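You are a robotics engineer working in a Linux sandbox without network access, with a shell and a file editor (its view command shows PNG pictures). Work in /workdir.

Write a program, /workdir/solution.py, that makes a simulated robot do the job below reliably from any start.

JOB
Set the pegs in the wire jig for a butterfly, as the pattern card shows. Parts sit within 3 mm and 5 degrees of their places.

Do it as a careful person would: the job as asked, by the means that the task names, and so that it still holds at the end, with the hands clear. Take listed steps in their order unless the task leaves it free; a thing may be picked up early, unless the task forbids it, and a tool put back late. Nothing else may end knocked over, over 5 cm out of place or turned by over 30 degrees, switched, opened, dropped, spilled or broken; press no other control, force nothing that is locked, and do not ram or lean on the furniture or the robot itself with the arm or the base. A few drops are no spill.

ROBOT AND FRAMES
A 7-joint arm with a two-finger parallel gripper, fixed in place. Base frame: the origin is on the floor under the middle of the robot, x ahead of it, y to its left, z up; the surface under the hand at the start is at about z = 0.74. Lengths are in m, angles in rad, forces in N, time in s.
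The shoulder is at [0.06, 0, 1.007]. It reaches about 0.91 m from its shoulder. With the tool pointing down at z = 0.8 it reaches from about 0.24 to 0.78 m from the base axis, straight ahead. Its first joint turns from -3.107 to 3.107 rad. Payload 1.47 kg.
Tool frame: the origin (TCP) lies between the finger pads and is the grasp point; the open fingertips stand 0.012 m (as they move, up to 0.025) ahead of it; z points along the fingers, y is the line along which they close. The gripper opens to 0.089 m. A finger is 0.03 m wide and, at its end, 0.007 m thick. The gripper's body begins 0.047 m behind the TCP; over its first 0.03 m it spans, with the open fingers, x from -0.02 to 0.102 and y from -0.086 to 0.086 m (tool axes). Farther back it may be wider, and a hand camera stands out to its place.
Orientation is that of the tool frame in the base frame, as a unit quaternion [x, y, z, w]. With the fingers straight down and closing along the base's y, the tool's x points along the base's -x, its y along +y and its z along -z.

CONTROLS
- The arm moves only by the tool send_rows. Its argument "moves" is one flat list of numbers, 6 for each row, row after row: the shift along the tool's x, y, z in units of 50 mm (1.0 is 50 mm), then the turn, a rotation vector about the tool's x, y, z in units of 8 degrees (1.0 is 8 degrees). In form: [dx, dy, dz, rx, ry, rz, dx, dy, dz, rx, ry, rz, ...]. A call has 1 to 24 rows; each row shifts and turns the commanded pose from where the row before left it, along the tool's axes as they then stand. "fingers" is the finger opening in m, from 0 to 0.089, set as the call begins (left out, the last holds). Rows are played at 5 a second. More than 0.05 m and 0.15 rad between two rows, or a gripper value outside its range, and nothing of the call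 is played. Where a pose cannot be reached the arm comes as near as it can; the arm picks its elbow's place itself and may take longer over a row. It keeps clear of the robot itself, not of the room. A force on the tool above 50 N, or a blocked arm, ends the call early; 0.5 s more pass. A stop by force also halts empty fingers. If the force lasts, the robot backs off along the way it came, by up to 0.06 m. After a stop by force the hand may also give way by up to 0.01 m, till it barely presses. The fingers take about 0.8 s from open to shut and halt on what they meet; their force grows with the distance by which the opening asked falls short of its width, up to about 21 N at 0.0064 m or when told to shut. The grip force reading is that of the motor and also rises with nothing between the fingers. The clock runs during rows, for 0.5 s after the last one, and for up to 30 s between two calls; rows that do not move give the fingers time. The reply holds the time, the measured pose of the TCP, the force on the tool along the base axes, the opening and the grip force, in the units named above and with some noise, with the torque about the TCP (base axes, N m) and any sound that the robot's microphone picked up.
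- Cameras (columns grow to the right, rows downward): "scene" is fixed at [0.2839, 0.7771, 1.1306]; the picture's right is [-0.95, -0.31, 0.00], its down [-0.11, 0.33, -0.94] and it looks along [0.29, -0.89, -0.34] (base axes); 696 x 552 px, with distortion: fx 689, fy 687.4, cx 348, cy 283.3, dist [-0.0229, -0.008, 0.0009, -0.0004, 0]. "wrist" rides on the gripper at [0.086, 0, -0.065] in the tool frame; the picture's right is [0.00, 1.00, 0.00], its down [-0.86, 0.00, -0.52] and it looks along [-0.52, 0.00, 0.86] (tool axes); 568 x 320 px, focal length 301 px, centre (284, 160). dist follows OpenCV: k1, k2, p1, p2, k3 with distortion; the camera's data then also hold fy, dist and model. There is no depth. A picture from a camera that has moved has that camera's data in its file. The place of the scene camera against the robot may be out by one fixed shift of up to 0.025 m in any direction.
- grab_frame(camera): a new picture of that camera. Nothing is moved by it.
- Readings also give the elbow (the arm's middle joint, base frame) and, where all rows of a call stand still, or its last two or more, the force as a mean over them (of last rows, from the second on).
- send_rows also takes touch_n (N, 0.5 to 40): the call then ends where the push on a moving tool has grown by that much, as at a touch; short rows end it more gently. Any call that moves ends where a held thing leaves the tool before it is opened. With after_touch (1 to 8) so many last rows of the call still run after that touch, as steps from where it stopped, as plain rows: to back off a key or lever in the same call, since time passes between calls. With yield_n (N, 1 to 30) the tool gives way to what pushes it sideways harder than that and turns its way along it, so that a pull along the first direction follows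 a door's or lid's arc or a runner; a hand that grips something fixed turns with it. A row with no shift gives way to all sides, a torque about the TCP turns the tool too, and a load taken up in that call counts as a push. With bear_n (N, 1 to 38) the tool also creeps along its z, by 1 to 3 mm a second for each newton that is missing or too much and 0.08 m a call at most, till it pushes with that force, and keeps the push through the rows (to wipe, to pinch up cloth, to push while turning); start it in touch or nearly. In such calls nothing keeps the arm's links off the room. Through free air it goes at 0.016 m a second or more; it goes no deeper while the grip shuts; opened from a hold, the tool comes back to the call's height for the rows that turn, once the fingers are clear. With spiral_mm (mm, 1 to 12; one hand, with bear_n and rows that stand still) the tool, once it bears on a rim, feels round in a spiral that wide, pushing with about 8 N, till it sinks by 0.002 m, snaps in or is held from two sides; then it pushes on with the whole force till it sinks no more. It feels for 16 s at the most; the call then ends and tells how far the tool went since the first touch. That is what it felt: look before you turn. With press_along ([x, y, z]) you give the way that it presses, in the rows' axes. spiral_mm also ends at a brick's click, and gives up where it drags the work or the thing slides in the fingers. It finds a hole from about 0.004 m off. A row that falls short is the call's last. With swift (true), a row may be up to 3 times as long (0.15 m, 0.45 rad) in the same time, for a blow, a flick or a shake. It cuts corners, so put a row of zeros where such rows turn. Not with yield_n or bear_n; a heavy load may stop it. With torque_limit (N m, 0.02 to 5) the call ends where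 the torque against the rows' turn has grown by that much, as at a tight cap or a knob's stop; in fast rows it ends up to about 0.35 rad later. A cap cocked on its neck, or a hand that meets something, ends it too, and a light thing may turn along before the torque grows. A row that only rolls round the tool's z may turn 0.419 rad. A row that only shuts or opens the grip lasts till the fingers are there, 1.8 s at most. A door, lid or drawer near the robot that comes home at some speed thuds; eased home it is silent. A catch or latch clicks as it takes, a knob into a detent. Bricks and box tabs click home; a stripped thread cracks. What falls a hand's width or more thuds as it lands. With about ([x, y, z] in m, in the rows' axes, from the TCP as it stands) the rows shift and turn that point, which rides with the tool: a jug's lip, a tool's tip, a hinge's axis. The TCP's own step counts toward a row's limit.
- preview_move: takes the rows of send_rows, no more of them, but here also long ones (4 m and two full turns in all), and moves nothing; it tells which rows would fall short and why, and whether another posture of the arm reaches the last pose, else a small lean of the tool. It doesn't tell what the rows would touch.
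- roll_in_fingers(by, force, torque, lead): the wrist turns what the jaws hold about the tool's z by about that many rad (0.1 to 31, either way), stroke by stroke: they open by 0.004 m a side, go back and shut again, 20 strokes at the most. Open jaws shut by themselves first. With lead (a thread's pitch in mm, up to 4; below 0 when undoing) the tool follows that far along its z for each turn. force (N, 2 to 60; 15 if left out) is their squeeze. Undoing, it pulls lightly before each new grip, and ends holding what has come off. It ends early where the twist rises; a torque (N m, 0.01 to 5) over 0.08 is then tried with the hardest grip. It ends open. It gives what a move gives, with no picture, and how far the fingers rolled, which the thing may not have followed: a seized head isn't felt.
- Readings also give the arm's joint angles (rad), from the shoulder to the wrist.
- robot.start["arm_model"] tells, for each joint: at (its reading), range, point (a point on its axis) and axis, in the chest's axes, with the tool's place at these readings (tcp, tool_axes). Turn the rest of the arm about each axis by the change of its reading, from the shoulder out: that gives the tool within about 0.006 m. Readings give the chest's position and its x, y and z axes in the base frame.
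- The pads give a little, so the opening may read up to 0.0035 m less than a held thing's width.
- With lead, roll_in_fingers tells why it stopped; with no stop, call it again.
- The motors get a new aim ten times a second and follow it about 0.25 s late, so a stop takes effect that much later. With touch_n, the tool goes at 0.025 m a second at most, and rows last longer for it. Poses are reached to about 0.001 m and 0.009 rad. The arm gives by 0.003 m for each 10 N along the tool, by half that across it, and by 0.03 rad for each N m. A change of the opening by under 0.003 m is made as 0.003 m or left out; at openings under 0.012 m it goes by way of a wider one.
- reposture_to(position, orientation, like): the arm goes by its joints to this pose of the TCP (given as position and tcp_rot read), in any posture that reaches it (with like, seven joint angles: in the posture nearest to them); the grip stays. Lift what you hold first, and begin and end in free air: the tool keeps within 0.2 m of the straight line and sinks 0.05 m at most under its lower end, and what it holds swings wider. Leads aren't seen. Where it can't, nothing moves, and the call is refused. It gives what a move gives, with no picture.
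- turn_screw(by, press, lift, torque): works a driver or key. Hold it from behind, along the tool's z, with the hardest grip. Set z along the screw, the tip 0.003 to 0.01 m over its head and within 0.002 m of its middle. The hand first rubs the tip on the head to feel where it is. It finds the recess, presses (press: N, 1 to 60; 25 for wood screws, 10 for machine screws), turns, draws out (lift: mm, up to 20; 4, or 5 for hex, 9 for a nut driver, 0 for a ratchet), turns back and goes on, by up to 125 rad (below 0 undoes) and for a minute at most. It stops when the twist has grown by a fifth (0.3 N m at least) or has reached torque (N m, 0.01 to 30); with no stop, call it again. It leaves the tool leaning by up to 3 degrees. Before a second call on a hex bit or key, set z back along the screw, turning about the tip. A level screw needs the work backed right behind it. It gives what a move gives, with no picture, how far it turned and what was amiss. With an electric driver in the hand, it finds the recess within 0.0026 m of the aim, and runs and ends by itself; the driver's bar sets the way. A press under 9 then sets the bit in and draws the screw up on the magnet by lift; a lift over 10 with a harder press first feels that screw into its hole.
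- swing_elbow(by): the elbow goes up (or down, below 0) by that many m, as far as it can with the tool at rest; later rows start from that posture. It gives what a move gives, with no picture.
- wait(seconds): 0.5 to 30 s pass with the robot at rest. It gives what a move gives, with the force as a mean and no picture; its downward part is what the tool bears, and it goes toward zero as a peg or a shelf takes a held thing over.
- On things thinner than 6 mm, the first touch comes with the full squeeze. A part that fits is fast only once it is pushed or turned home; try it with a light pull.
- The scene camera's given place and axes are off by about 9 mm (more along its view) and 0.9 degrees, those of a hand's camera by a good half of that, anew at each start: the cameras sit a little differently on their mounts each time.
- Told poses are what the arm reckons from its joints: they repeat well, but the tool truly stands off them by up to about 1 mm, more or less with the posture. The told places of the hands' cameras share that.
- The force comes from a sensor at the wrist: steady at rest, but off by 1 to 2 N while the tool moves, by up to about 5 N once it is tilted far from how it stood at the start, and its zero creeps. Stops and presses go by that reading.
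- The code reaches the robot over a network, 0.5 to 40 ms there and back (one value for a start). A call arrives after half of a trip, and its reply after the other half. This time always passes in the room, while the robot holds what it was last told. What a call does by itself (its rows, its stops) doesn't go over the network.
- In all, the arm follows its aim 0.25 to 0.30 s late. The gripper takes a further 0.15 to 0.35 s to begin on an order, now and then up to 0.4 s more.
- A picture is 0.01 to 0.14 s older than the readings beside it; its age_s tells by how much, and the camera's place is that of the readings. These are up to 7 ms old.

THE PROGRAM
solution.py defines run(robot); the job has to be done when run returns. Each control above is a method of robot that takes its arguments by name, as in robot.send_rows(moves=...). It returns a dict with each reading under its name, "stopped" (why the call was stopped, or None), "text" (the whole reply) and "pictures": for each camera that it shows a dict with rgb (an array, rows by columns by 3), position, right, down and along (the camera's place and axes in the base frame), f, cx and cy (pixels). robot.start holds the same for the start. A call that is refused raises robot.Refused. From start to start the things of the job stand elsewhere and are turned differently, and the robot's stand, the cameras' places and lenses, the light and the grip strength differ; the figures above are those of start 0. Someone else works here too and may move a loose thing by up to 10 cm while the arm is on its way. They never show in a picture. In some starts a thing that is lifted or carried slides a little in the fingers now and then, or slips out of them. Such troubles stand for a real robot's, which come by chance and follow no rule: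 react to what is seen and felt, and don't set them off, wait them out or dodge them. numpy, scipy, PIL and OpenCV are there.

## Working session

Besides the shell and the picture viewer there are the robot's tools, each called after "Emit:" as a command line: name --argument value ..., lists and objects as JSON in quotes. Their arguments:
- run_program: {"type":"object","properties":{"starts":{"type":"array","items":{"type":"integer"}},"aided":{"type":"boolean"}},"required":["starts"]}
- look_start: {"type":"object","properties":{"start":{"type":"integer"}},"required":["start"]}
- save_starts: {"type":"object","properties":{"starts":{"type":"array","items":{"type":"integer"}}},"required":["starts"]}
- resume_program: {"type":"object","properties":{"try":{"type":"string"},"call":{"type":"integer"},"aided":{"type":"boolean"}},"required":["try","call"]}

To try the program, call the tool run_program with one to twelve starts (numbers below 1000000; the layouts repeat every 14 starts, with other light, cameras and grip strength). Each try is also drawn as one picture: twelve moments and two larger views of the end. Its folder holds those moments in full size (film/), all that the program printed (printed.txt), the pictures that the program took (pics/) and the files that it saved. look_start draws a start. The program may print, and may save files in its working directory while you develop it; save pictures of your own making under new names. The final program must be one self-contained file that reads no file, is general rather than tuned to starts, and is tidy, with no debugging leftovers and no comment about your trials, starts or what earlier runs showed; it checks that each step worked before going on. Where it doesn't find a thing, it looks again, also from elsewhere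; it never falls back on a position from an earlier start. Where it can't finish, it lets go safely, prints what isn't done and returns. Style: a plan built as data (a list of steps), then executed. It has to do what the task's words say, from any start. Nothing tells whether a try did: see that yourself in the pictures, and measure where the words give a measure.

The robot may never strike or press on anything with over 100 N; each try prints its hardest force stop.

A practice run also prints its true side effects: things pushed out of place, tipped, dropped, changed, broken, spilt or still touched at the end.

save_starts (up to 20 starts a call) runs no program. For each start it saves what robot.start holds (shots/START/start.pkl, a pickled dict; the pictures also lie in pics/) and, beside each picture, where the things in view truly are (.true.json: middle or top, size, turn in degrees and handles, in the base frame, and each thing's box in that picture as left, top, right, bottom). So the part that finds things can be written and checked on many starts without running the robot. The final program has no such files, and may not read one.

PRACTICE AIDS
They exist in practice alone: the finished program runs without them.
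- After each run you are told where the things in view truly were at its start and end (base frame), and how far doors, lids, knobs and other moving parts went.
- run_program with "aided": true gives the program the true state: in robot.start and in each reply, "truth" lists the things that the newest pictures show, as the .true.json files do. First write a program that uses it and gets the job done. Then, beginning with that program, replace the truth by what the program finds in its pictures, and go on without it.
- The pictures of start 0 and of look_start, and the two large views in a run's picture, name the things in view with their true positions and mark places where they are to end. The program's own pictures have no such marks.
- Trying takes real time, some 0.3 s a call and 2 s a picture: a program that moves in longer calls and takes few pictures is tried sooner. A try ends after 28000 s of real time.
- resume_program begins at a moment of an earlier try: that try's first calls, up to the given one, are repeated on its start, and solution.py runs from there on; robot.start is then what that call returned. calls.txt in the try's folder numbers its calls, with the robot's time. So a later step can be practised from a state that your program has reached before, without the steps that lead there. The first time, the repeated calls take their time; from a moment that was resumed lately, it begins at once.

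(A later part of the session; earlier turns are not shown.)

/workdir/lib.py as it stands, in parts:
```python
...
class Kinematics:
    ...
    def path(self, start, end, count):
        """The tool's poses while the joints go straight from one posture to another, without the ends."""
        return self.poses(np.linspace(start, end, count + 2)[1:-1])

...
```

View /tmp/a1.png

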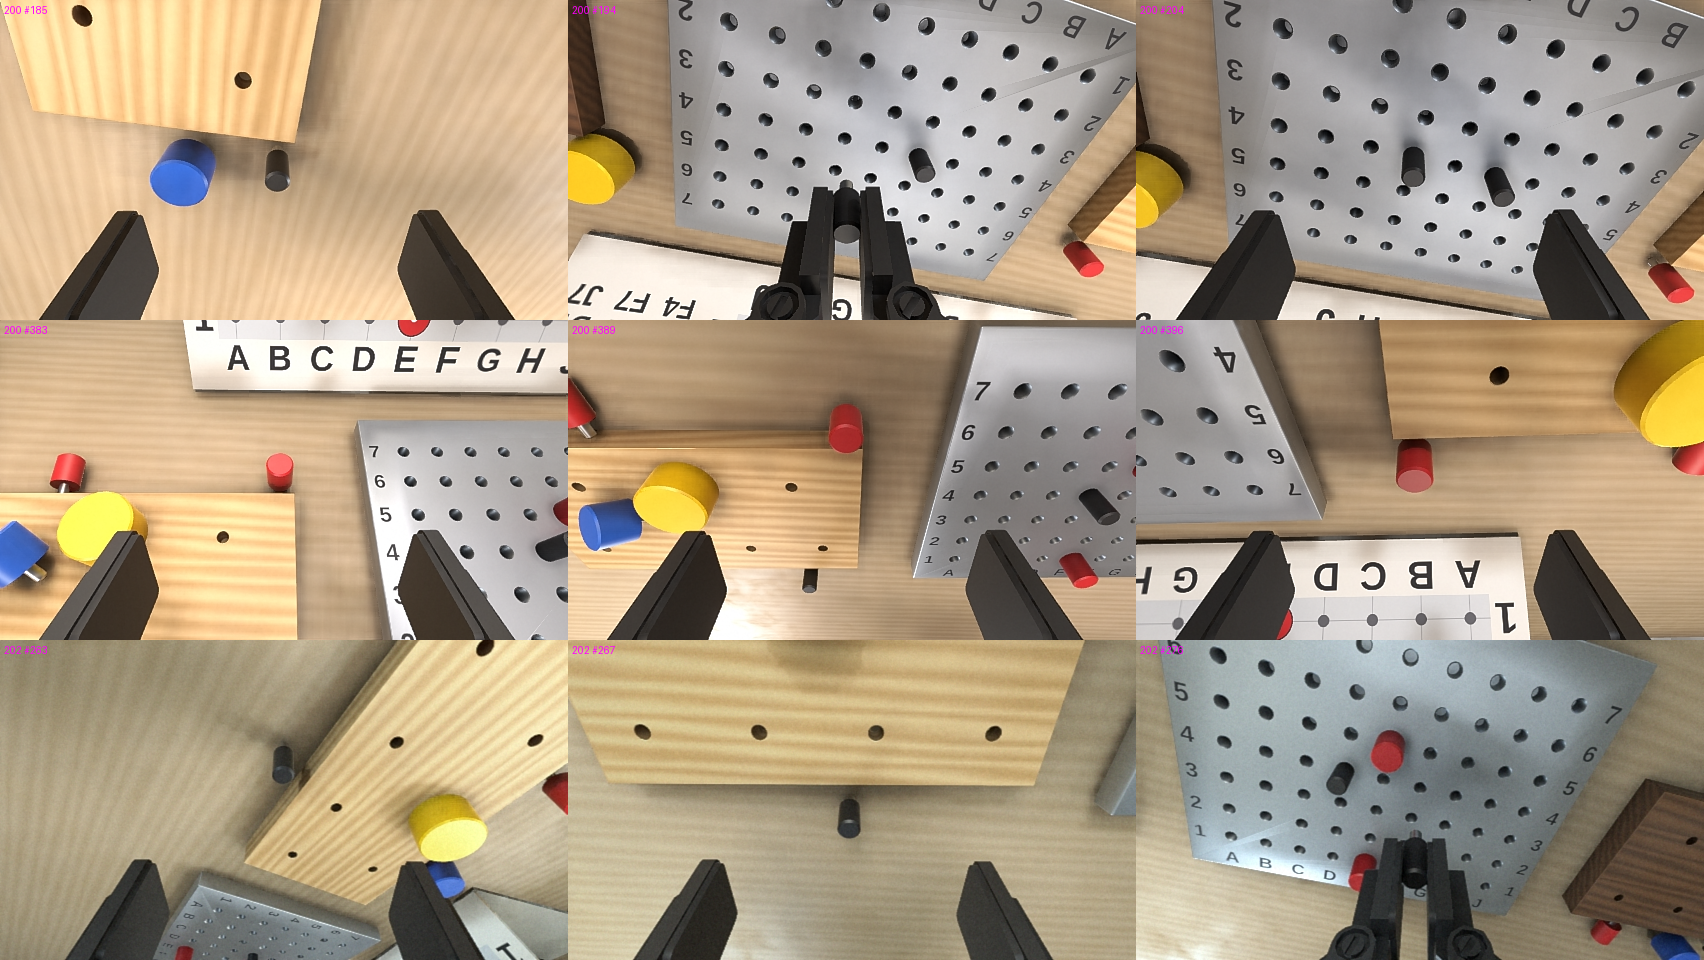

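View /tmp/a2.png

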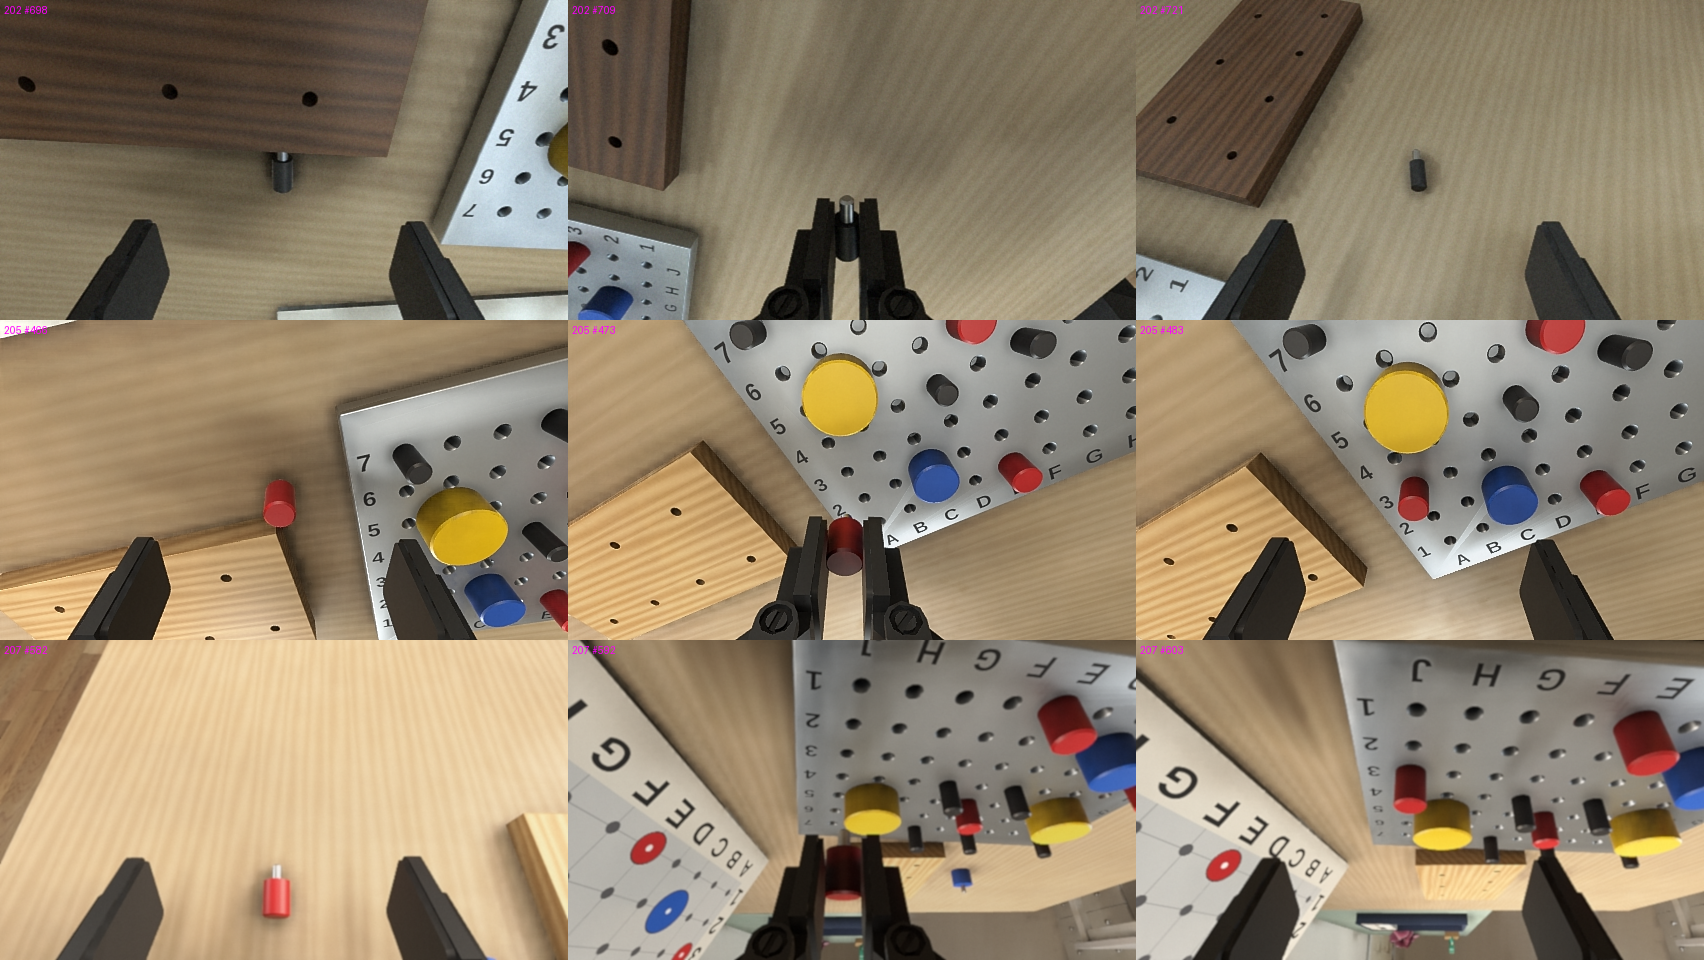

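```bash
cd /workdir && cat > t_around.py <<'EOF'
import sys, glob, os
from PIL import Image, ImageDraw
run, out = sys.argv[1], sys.argv[2]
rows = []
for spec in sys.argv[3:]:
    s, c, offs = spec.split(":"); c = int(c)
    d = f"runs/{run}_start{s}"
    fs = sorted(glob.glob(d + "/pics/*_wrist.png"), key=lambda f: int(os.path.basename(f).split("_")[0]))[1:]
    grabs = [int(l.split()[0]) for l in open(d + "/calls.txt") if "grab_frame" in l]
    print(s, len(fs), len(grabs))
    k = sum(g < c for g in grabs)
    rows.append((s, [(grabs[k + int(o)], fs[k + int(o)]) for o in offs.split(",")]))
W, H = 568, 320
im = Image.new("RGB", (3 * W, H * len(rows)))
for r, (s, items) in enumerate(rows):
    for i, (n, f) in enumerate(items):
        p = Image.open(f).convert("RGB"); ImageDraw.Draw(p).text((4, 4), f"{s} call {n}", fill=(255, 0, 255))
        im.paste(p, (i * W, r * H))
im.save(out)
EOF
python3 t_around.py 039 /tmp/a1.png 200:203:-1,0,4 200:392:-1,0,4 202:273:-1,0,4; python3 t_around.py 039 /tmp/a2.png 202:716:-2,-1,0 205:481:-1,0,4 207:593:-2,-1,0
```

```text
200 153 153
200 153 153
202 153 153
202 153 153
205 120 120
207 128 128
```

View /tmp/a1.png

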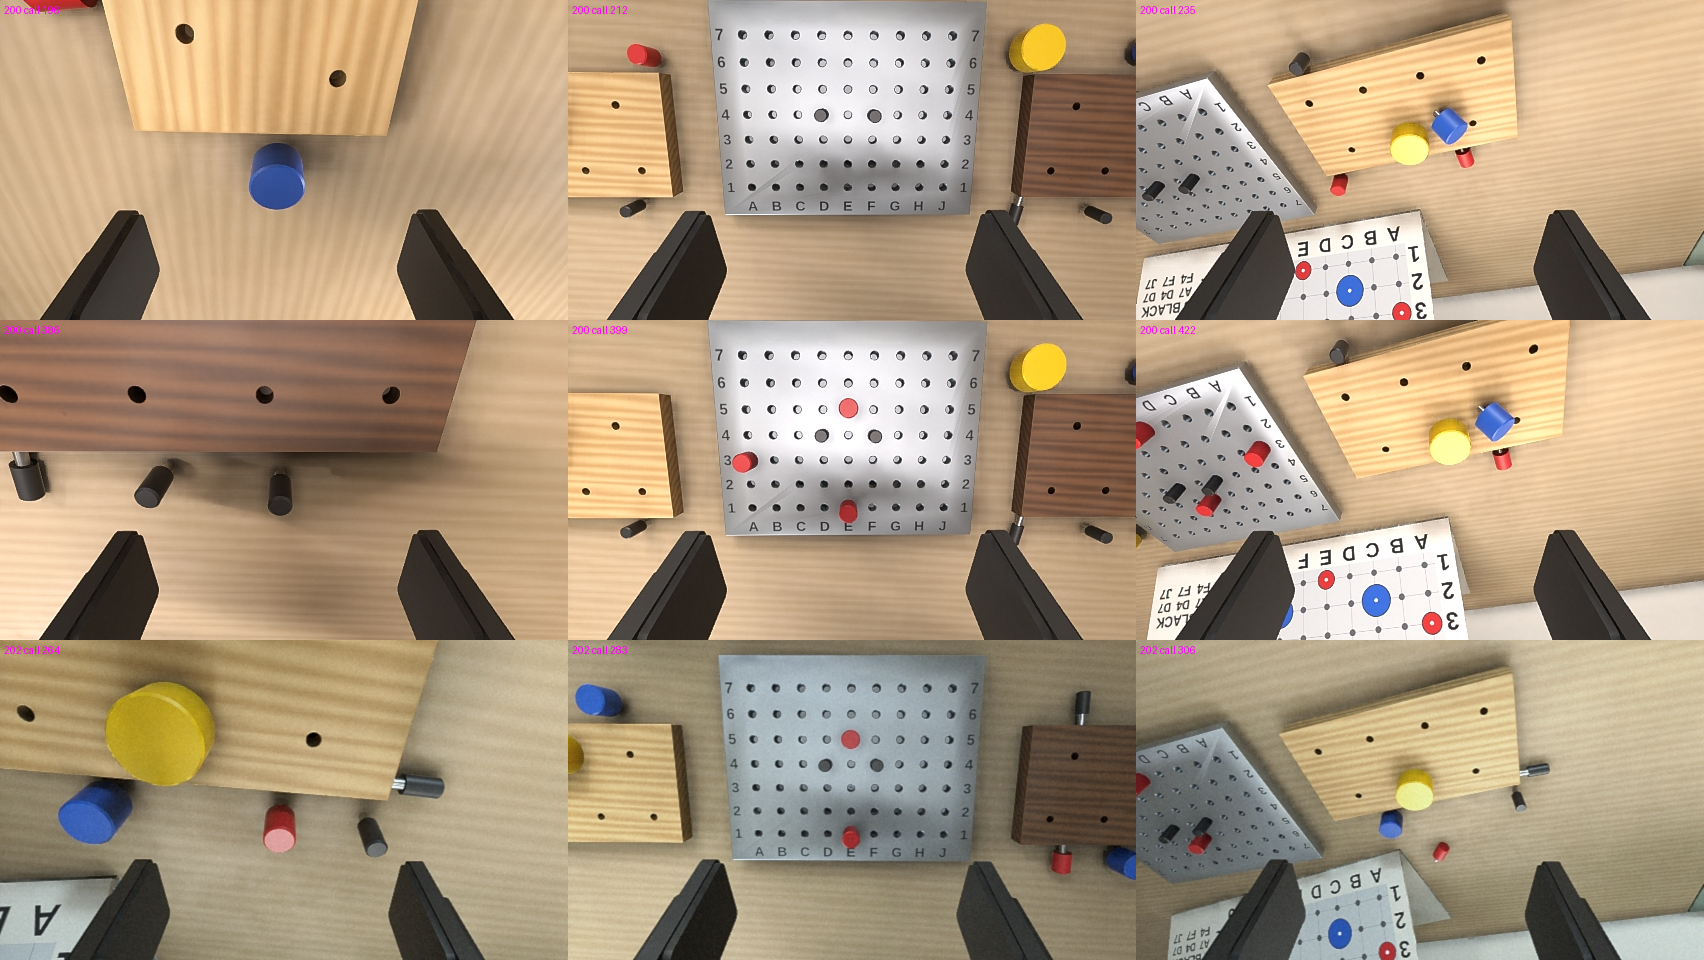

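View /tmp/a2.png

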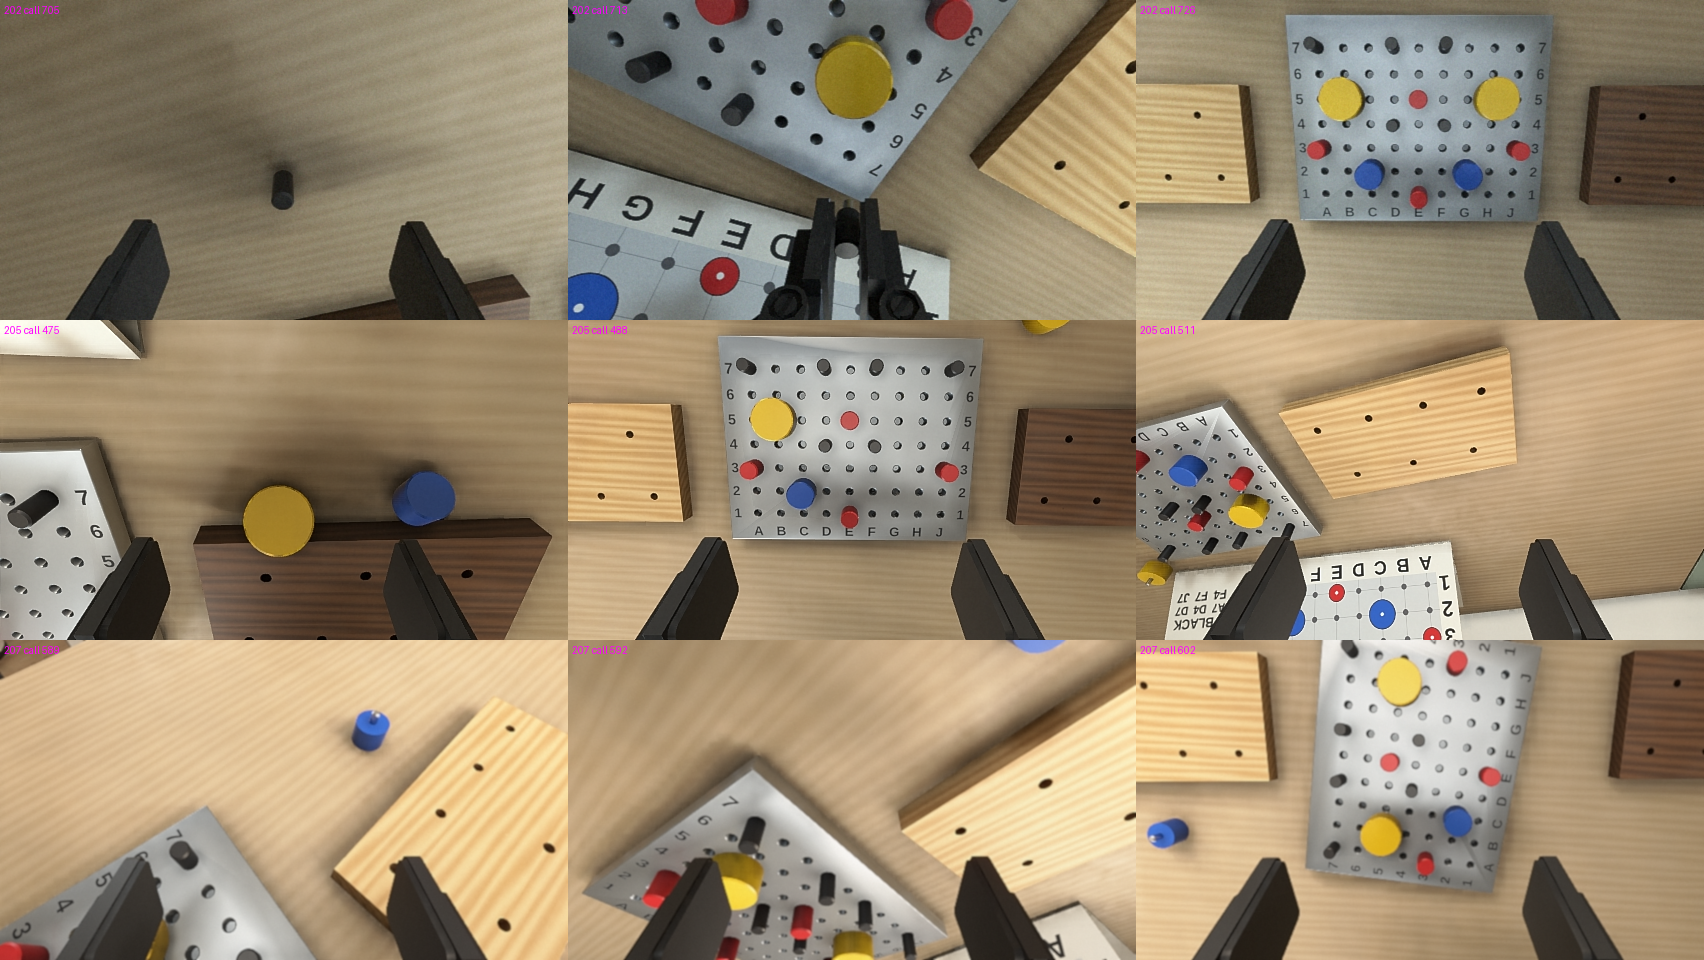

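```bash
cd /workdir; cmp solution.py runs/039_start200/solution.py && echo same; grep -nE "open\(|pickle|truth|\.json|TODO|debug|start [0-9]|run 0|time\." solution.py; cat src/c_things.py src/d_find.py
```

```text
same
986:        time.sleep(0.3)
# ---------------------------------------------------------------- the things on the table

@dataclass(eq=False)
class Box:
    """A solid box, given by the pose of its top and its corners in that frame."""
    pose: Pose
    low: np.ndarray
    high: np.ndarray
    holes: np.ndarray = None

    def distance(self, points):
        return box_distance(self.pose.inward(points), self.low, self.high)

    def corners(self):
        return self.pose.outward(box_corners(self.low, self.high))

    def outline(self):
        """Points along the edges of the top."""
        x, y = (np.linspace(low, high, int((high - low) / (5 * MM))) for low, high in zip(self.low[:2], self.high[:2]))
        flat = [(a, b) for a in x for b in y[[0, -1]]] + [(a, b) for a in x[[0, -1]] for b in y]
        return self.pose.outward(np.c_[flat, np.zeros(len(flat))])

    def hole_points(self):
        return self.pose.outward(np.c_[self.holes, np.zeros(len(self.holes))])

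    def hides(self, eye, points):
        """Whether the box stands between the eye and the points."""
        origin = self.pose.inward(eye)
        rays = self.pose.inward(points) - origin + 1e-12
        a, b = (self.low - origin) / rays, (self.high - MM * UP - origin) / rays
        return np.minimum(a, b).max(axis=-1) < np.minimum(np.maximum(a, b).min(axis=-1), 0.995)


def plate(pose, size, holes):
    return Box(pose, size * [-0.5, -0.5, -1], size * [0.5, 0.5, 0], holes)


def jig_at(pose):
    return plate(pose, JIG_SIZE, GRID * PITCH)


def block_at(pose):
    return plate(pose, BLOCK_SIZE, BLOCK_HOLES)


@dataclass(eq=False)
class Peg:
    """A peg, given by the middle of its head and the direction from there to its pin."""
    colour: str
    middle: np.ndarray
    axis: np.ndarray

    @property
    def radius(self):
        return HEAD_RADIUS[self.colour]

    @property
    def tip(self):
        return self.middle + self.axis * (HEAD_LENGTH / 2 + PIN_LENGTH)

    @property
    def tilt(self):
        return angle_between(self.axis, -UP)

    def carried(self, pose):
        return Peg(self.colour, pose.outward(self.middle), pose.R @ self.axis)

    def ring(self, along, radius, count):
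        side, other = across(self.axis)
        angles = np.arange(count)[:, None] * 2 * np.pi / count
        return self.middle + along * self.axis + radius * (np.cos(angles) * side + np.sin(angles) * other)

    def head_points(self, count=8):
        return np.vstack([self.ring(end * HEAD_LENGTH / 2, self.radius, count) for end in (-1, 0, 1)])

    def surface(self):
        return np.vstack([self.head_points(16), self.ring(HEAD_LENGTH / 2 + PIN_LENGTH, PIN_RADIUS, 4)])

    def distance(self, points):
        """Signed distance from the head."""
        along = (points - self.middle) @ self.axis
        out = np.linalg.norm(points - self.middle - along[..., None] * self.axis, axis=-1)
        return box_distance(np.stack([along, out], axis=-1), [-HEAD_LENGTH / 2, -1], [HEAD_LENGTH / 2, self.radius])

    def gap(self, other):
        """How far this peg stays from another one's head; below zero if they overlap."""
        return other.distance(np.vstack([self.surface(), self.middle])).min()

    def overlaps(self, other):
        return other.distance(np.vstack([self.head_points(), self.middle])).min() < -2 * MM

    def outline(self, view, count):
        """Points along the head's outline as a camera sees it, and their outward normals in the picture."""
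        rims = np.vstack([self.ring(end * (HEAD_LENGTH / 2 - back), self.radius - CHAMFER + back, 32)
                          for end in (-1, 1) for back in (0, CHAMFER)])
        pixels = view.project(rims)
        hull = cv2.convexHull(pixels.astype(np.float32), returnPoints=False)[:, 0]
        sides = pixels[np.roll(hull, -1)] - pixels[hull]
        ends = np.r_[0, np.cumsum(np.linalg.norm(sides, axis=1))]
        place = np.interp((np.arange(count) + 0.5) / count * ends[-1], ends, np.arange(len(ends)))
        side, share = place.astype(int) % len(hull), place[:, None] % 1
        points = rims[hull[side]] * (1 - share) + rims[np.roll(hull, -1)[side]] * share
        return points, unit(sides[side, ::-1] * [1, -1])


@dataclass
class Table:
    """What is known of the things on the table, and the poses at which something has gone wrong."""
    middle: np.ndarray
    z: float = TABLE_Z
    jig: Box = None
    card: Box = None
    blocks: list = field(default_factory=list)
    loose: list = field(default_factory=list)
    seated: dict = field(default_factory=dict)
    failed: list = field(default_factory=list)

    @property
    def plates(self):
        return ([self.jig] if self.jig else []) + self.blocks

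    @property
    def boxes(self):
        return self.plates + ([self.card] if self.card else [])

    def hole(self, name):
        return self.jig.hole_points()[HOLE_NAMES.index(name)]

    def seat(self, name, colour):
        """A peg as it stands in that hole of the jig."""
        return Peg(colour, self.hole(name) + UP * HEAD_LENGTH / 2, -UP)

    @property
    def pegs(self):
        return self.loose + [self.seat(name, colour) for name, colour in self.seated.items()]

    def failures_near(self, point):
        return sum(np.linalg.norm((pose.p - point)[:2]) < 0.025 for pose in self.failed)

    def failures_at(self, pose):
        return sum(np.linalg.norm(pose.p - other.p) < 0.015 and np.trace(pose.R.T @ other.R) > 2.85
                   for other in self.failed)

    def forget(self, peg):
        """Strike out a peg that has been picked up."""
        self.loose = [other for other in self.loose if other is not peg]
        self.seated = {hole: colour for hole, colour in self.seated.items()
                       if self.seat(hole, colour).distance(peg.middle) > 0}

    def without(self, pegs):
        """The table as it would be with those pegs taken away."""
        left = [peg for peg in self.pegs if not any(np.array_equal(peg.middle, other.middle) for other in pegs)]
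        return replace(self, loose=left, seated={})

    def height(self, points):
        """The height of whatever flat top lies under the points."""
        z = np.full(points.shape[:-1], self.z)
        for box in self.plates:
            z[(np.abs(box.pose.inward(points)[..., :2]) < box.high[:2]).all(axis=-1)] = box.pose.p[2]
        return z

    def in_sight(self, view, points):
        shown = view.shows(points)
        for box in self.boxes:
            shown &= ~box.hides(view.camera.p, points)
        return shown
# ---------------------------------------------------------------- finding the card, the blocks and the pegs

LEAST_SUPPORT = 0.58
CARD_PITCH = 32.8 * MM
CARD_DOT_RADIUS = 3.5 * MM
CARD_SLOPE = 60 * DEG
CARD_BOUNDS = np.array([(-0.172, -0.142, -0.12), (0.275, 0.172, 0)])


def card_marks(view, pose):
    """For each node of the card's lattice the colour of its disc, "" for a bare dot, or None if neither is there."""
    nodes = pose.outward(np.c_[GRID * CARD_PITCH, np.zeros(len(GRID))])
    spokes = np.array([heading(a) for a in (np.arange(8) + 0.5) * 45 * DEG]) @ pose.R.T
    rings = nodes[:, None] + 6.3 * MM * spokes
    if not view.shows(rings).all():
        return [None] * len(nodes)
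    view.balance(colour_cast([view], pose, CARD_PITCH))
    paper = np.percentile(sample(view.shade, view.project(nodes[:, None] + 14 * MM * spokes)), 80, axis=1)
    ring_shade = sample(view.shade, view.project(rings)) - paper[:, None]
    centre_shade = sample(view.shade, view.project(nodes)) - paper
    marks = []
    for ring, shade, centre in zip(rings, ring_shade, centre_shade):
        strength, colour = max((np.median(sample(hue, view.project(ring))), name) for name, hue in view.hues.items())
        if strength > 0.6:
            marks.append(colour)
        elif np.sort(shade)[-2] < -0.35:
            marks.append("black")
        else:
            marks.append("" if centre < np.median(shade) - 0.15 else None)
    return marks


def read_card(view, near):
    """The card that leans back at about that point, facing the robot, and its pattern as {hole: colour}; or None."""
    for yaw in np.array([0, 8, -8, 16, -16, 24, -24, 32, -32]) * DEG:
        frame = Pose(near, turn(UP * (yaw - np.pi / 2)) @ turn([CARD_SLOPE, 0, 0]))
        square = view.seen_from(frame)
        spots = dark_spots(square, 0, CARD_DOT_RADIUS, 0.07)
        tried = []
        for score, pose in match_pattern(square, spots, GRID * CARD_PITCH, 0, CARD_PITCH, 0.25):
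            if score < 15 or len(tried) == 4 or any(same_plate(pose, other, 0.015) for other in tried):
                continue
            tried.append(pose)
            pose = pose if np.cos(pose.yaw) > 0 else pose @ HALF_TURN
            for _ in range(2):
                pose = fit_holes(square, pose, GRID * CARD_PITCH, CARD_DOT_RADIUS, free_tilt=True)[0]
            marks = card_marks(view, frame @ pose)
            if None not in marks:
                return Box(frame @ pose, *CARD_BOUNDS), {name: mark for name, mark in zip(HOLE_NAMES, marks) if mark}
    return None


def peg_blobs(view, colour, z):
    """Points on the level plane at z where the picture has a patch that may be a peg of that colour."""
    step, radius = 1.5 * MM, HEAD_RADIUS[colour]
    plane, pixels = level_grid(view, z, step)
    look = sample(view.hues[colour] if colour == "blue" else view.looks[colour], pixels)
    free = (sample(view.free, pixels) > 0.99) & (view.scale(plane) * np.abs(view.rays(pixels)[..., 2]) > 500)
    if colour == "yellow":
        look = cv2.GaussianBlur(look, (0, 0), 6) - cv2.GaussianBlur(look, (0, 0), 15)
        return plane[(look == ndimage.maximum_filter(look, 21)) & (look > 0.25) & free]
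    if colour == "black":
        look = cv2.morphologyEx(np.where(free, look, look[free].max()), cv2.MORPH_OPEN, disc(5))
        look = cv2.morphologyEx(look, cv2.MORPH_TOPHAT, disc(13))
        patches = (look > 0.25) & (look > 0.6 * ndimage.maximum_filter(look, 11))
    else:
        patches = look > 0.5
    labels, count = ndimage.label(patches & free)
    areas = np.bincount(labels.ravel())[1:] * step ** 2
    centres = np.c_[[ndimage.mean(plane[..., k], labels, np.arange(count) + 1) for k in range(3)]].T.reshape(-1, 3)
    return centres[(areas > 1.2 * radius ** 2) & (areas < 30 * radius ** 2)]


def find_blocks(views, table):
    """The peg blocks, by the pattern of their holes; a hole with a peg in it counts as well."""
    z, guesses = table.z + BLOCK_SIZE[2], []
    for view in views:
        heads = [peg_blobs(view, colour, z + 8 * MM) for colour in HEAD_RADIUS]
        spots = np.vstack([dark_spots(view, z, HOLE_RADIUS, 0.12)] + heads)
        spots = spots[(table.jig.distance(spots) > 0.01) & (table.card.distance(spots) > 0.01)]
        for span in (0.05, 0.06):
            guesses += [(*match, view) for match in match_pattern(view, spots, BLOCK_HOLES, z, span, 0.02)[:20]]
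    blocks = []
    for score, pose, view in sorted(guesses, key=lambda guess: -guess[0]):
        block = block_at(Pose(np.r_[pose.p[:2], z], pose.R))
        if score > 4.3 and all(other.distance(block.hole_points()).min() > 0.01 for other in blocks + [table.jig]):
            blocks.append(block_at(fit_holes(view, block.pose, BLOCK_HOLES, HOLE_RADIUS)[0]))
    return blocks


def fall(view, colour, inside, outside):
    """How much more the picture looks like that colour at some pixels than at others.

    Strong light bleaches the top of a yellow peg, so glare counts as yellow where there is less of it outside.
    """
    step = sample(view.looks[colour], inside) - sample(view.looks[colour], outside)
    if colour == "yellow":
        step += np.maximum(sample(view.glare, inside) - sample(view.glare, outside), 0)
    return step


def support(peg, views, visible, shifts=np.zeros((1, 3)), reach=1.2 * MM):
    """For each shift of the peg: the mean contrast along its outlines, and the share of them that is in sight."""
    total, shown = np.zeros(len(shifts)), np.zeros(len(shifts))
    for view in views:
        points, normals = peg.outline(view, 28)
        points = points + shifts[:, None]
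        inside, outside = (view.project(points) + side * reach * view.scale(peg.middle) * normals for side in (-1, 1))
        contrast, seen = np.tanh(fall(view, peg.colour, inside, outside) / 0.45), visible(view, points)
        if peg.colour == "black":
            contrast *= 0.3 + 0.7 * sample(view.plain, outside)
        elif peg.colour == "yellow":
            seen &= np.minimum(sample(view.glare, inside), sample(view.glare, outside)) < 0.8
        total += (contrast * seen).mean(axis=1)
        shown += seen.mean(axis=1)
    return total / len(views), shown / len(views)


def resting_poses(colour):
    """The ways in which a peg can rest on a flat top, as (height of the head's middle, axis)."""
    radius, half = HEAD_RADIUS[colour], HEAD_LENGTH / 2
    poses = [(half + PIN_LENGTH, -UP), (half, UP)] + [(radius, heading(yaw)) for yaw in np.arange(0, 180, 15) * DEG]
    lean = np.arctan2(PIN_LENGTH, radius - PIN_RADIUS)
    if lean < 50 * DEG:
        height = radius * np.sin(lean) + half * np.cos(lean)
        poses += [(height, heading(yaw) * np.sin(lean) - UP * np.cos(lean)) for yaw in np.arange(0, 360, 24) * DEG]
    return poses


def fit_outline(peg, views, visible, play):
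    """The peg moved so that its outlines lie on the edges in the pictures.

    visible(view, points) tells which points count. play holds the likely sizes of the change, as the columns of a
    matrix with six rows: a shift of the middle, and a turn about it.
    """
    def moved(x):
        change = play @ x
        return Pose(peg.middle + change[:3], turn(change[3:])) @ Pose(-peg.middle, np.eye(3))
    x, offsets = np.zeros(play.shape[1]), np.linspace(-1, 1, 21)
    for reach in (2.5 * MM, 1.5 * MM, 1.2 * MM):
        rows, misses, weights = [], [], []
        now = peg.carried(moved(x))
        for view in views:
            points, normals = now.outline(view, 60)
            pixels, scale = view.project(points), view.scale(now.middle)
            steps = offsets * max(reach * scale, 2)
            lines = pixels[:, None] + normals[:, None] * steps[:, None]
            edge = np.maximum(fall(view, peg.colour, lines[:, :-4], lines[:, 4:]), 0)
            peak = np.maximum(edge - 0.7 * edge.max(axis=1, keepdims=True), 0) + 1e-9
            misses.append(peak @ steps[2:-2] / peak.sum(axis=1))
            weights.append(np.tanh(edge.sum(axis=1) / 1.6) ** 2 * visible(view, points))
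            motions = [0.01 * (change[:3] + np.cross(change[3:], points - now.middle)) for change in play.T]
            rows.append(((view.project(points + motions) - pixels) * normals).sum(axis=2).T / 0.01)
        rows, misses, weights = np.vstack(rows), np.concatenate(misses), np.concatenate(weights)
        rows, step = np.c_[rows, np.full(len(rows), 0.3)], np.zeros(len(x) + 1)
        for softness in (3, 1.5, 0.8, 0.8):
            weighted = rows.T * weights / (1 + ((misses - rows @ step) / softness) ** 2)
            step = np.linalg.solve(weighted @ rows + np.eye(len(step)), weighted @ misses - np.r_[x, 0])
        x = x + step[:-1]
    return peg.carried(moved(x))


def resting_play(peg, slack=1 * DEG):
    """How far the true pose of a resting peg may be from a guess at it."""
    side, other = across(peg.axis)
    leaning = 20 * DEG < peg.tilt < 70 * DEG
    turns = [max(slack, leaning * 10 * DEG) * side, max(slack, (abs(peg.axis[2]) < 0.95) * 10 * DEG) * other]
    return block_diag(np.diag([3, 3, 1]) * MM, np.transpose(turns))


def pin_contrast(peg, views, table):
    """How much more detail the pictures have across the place of the pin than beside it."""
    total = 0
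    for view in views:
        line = peg.middle + peg.axis * (HEAD_LENGTH / 2 + np.arange(2, 10)[:, None] * MM)
        side = unit(np.cross(peg.axis, peg.middle - view.camera.p))
        profile = sample(view.shade, view.project(line[:, None] + side * np.arange(-7, 7.1, 0.5)[:, None] * MM))
        towards = unit(view.camera.p - peg.middle)
        clear = np.linalg.norm(np.cross(towards, peg.axis)) * np.arange(2, 10) * MM > -peg.radius * (towards @ peg.axis)
        seen = table.in_sight(view, line) & clear
        if seen.sum() >= 3:
            bends = np.abs(np.diff(profile[seen].mean(axis=0), 2))
            total += seen.mean() * (bends[6:-6].sum() - np.r_[bends[:5], bends[-5:]].sum())
    return total


def true_colour(peg, views):
    """From 0 to 1, whether there is colour within the outline; a patch of glare may have a yellow peg's outline too."""
    if peg.colour != "yellow":
        return 1
    inside = peg.middle + 0.8 * (peg.head_points() - peg.middle)
    return min(1, 4 * max(np.mean(sample(view.looks["yellow"], view.project(inside)) > 1) for view in views))


def fit_resting(colour, near, views, table, span=7.5 * MM):
    """The resting peg near that point which fits the pictures best, and its support; or (None, 0)."""
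    views = [view for view in views if view.shows(near)]
    steps = np.arange(-span, span + 1e-6, 1.5 * MM)
    shifts = np.array([(x, y, 0) for x in steps for y in steps])
    floors = table.height(near + shifts)
    guesses = []
    for floor in np.unique(floors) if views else []:
        for height, axis in resting_poses(colour):
            peg, places = Peg(colour, np.r_[near[:2], floor + height], axis), shifts[floors == floor]
            for box in table.plates:
                places = places[box.distance(peg.head_points() + places[:, None]).min(axis=1) > -2.5 * MM]
            if len(places):
                scores = support(peg, views, table.in_sight, places, 1.8 * MM)[0]
                guesses.append((scores.max(), replace(peg, middle=peg.middle + places[scores.argmax()])))
    guesses.sort(key=lambda guess: -guess[0])
    fits = []
    for rough, guess in guesses[:3]:
        for slack, penalty in ((0.5 * DEG, 0), (15 * DEG, 0.1)) if rough > max(0.1, 0.85 * guesses[0][0]) else ():
            peg = fit_outline(guess, views, table.in_sight, resting_play(guess, slack))
            (score,), (shown,) = support(peg, views, table.in_sight)
            fits.append((score - penalty * shown, score / max(shown, min(1, 1.2 / len(views))), peg))
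    if not fits:
        return None, 0
    _, score, peg = max(fits, key=lambda fit: fit[0])
    sunk = table.height(peg.middle) - peg.head_points(16)[:, 2].min()
    peg = replace(peg, middle=peg.middle + np.clip(sunk, 0, 2 * MM) * UP)
    if abs(peg.axis[2]) < 0.35:
        peg = max(peg, replace(peg, axis=-peg.axis), key=lambda way: pin_contrast(way, views, table))
    elif peg.axis[2] > 0.9 and any(np.linalg.norm((box.hole_points() - peg.middle)[:, :2], axis=1).min() < 3 * MM
                                   for box in table.plates):
        peg = replace(peg, axis=-peg.axis)
    return peg, score * true_colour(peg, views)


def find_pegs(views, table, colours, keen=False):
    """The pegs of those colours that the pictures show besides the known ones: where the rays to their patches meet.

    A keen search also follows up patches that only one picture has.
    """
    known, found, levels = table.pegs, [], table.z + np.array([7, 17, 27, 37]) * MM
    for colour in colours:
        spread = max(9 * MM, 0.8 * HEAD_RADIUS[colour])
        pixels = [view.project(peg_blobs(view, colour, levels[1])) for view in views]
        points = np.array([np.vstack([view.at_height(blobs, z) for view, blobs in zip(views, pixels)]) for z in levels])
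        on_table = (np.abs(points[1] - table.middle) < [0.35, 0.6, 1]).all(axis=1)
        points = points[:, on_table & (table.card.distance(points[0]) > 5 * MM)]
        while points.size:
            closeness = np.maximum(1 - np.sum((points[:, :, None] - points[:, None]) ** 2, axis=3) / spread ** 2, 0)
            level, first = np.unravel_index(closeness.sum(axis=2).argmax(), points.shape[:2])
            group = closeness[level, first] > 0
            near, points = points[level if group.sum() > 1 else 1, group].mean(axis=0), points[:, ~group]
            near[2] = max(near[2], table.height(near)) + 5 * MM
            watching = [view for view in views if table.in_sight(view, near)]
            watching.sort(key=lambda view: -view.scale(near))
            if not keen and group.sum() < max(2, 0.3 * len(watching)):
                continue
            if all(np.linalg.norm((near - peg.middle)[:2]) > peg.radius + 4 * MM for peg in known + found):
                peg, score = fit_resting(colour, near, watching[:6], table, spread + (3 if keen else -1.5) * MM)
                if score > LEAST_SUPPORT and not any(peg.overlaps(other) for other in known + found):
                    found.append(peg)
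    return found


def agreement(peg, views, visible):
    """The mean contrast along those parts of the peg's outlines that are in sight; 0 if too little is."""
    (score,), (shown,) = support(peg, views, visible)
    return score / max(shown, 0.4 / len(views))


def is_seated(peg, views, table):
    """Whether the pictures show that peg standing fully in its hole."""
    views = [view for view in views if table.in_sight(view, peg.head_points()).mean() > 0.6]
    if not views:
        return False
    fitted = fit_outline(peg, views, table.in_sight, np.eye(6, 3) * [0.3 * MM, 0.3 * MM, 2 * MM])
    score = agreement(fitted, views, table.in_sight) * true_colour(fitted, views)
    off = fitted.middle - peg.middle
    return score > 0.5 and np.linalg.norm(off[:2]) < 2 * MM and off[2] < 2.5 * MM


def beside_fingers(view, points):
    return sample(1 - cv2.dilate(view.fingers, disc(5)), view.project(points)) > 0.99


def fit_held(held, view):
    """The peg in the tool's frame, put right along the line of closing by a picture of it between the fingers."""
    seen = fit_outline(held, [view.seen_from(view.tool)], beside_fingers, np.eye(6, 2) * [1.5 * MM, 0.6 * MM])
    return replace(held, middle=np.array([held.middle[0], seen.middle[1], held.middle[2]]))
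```

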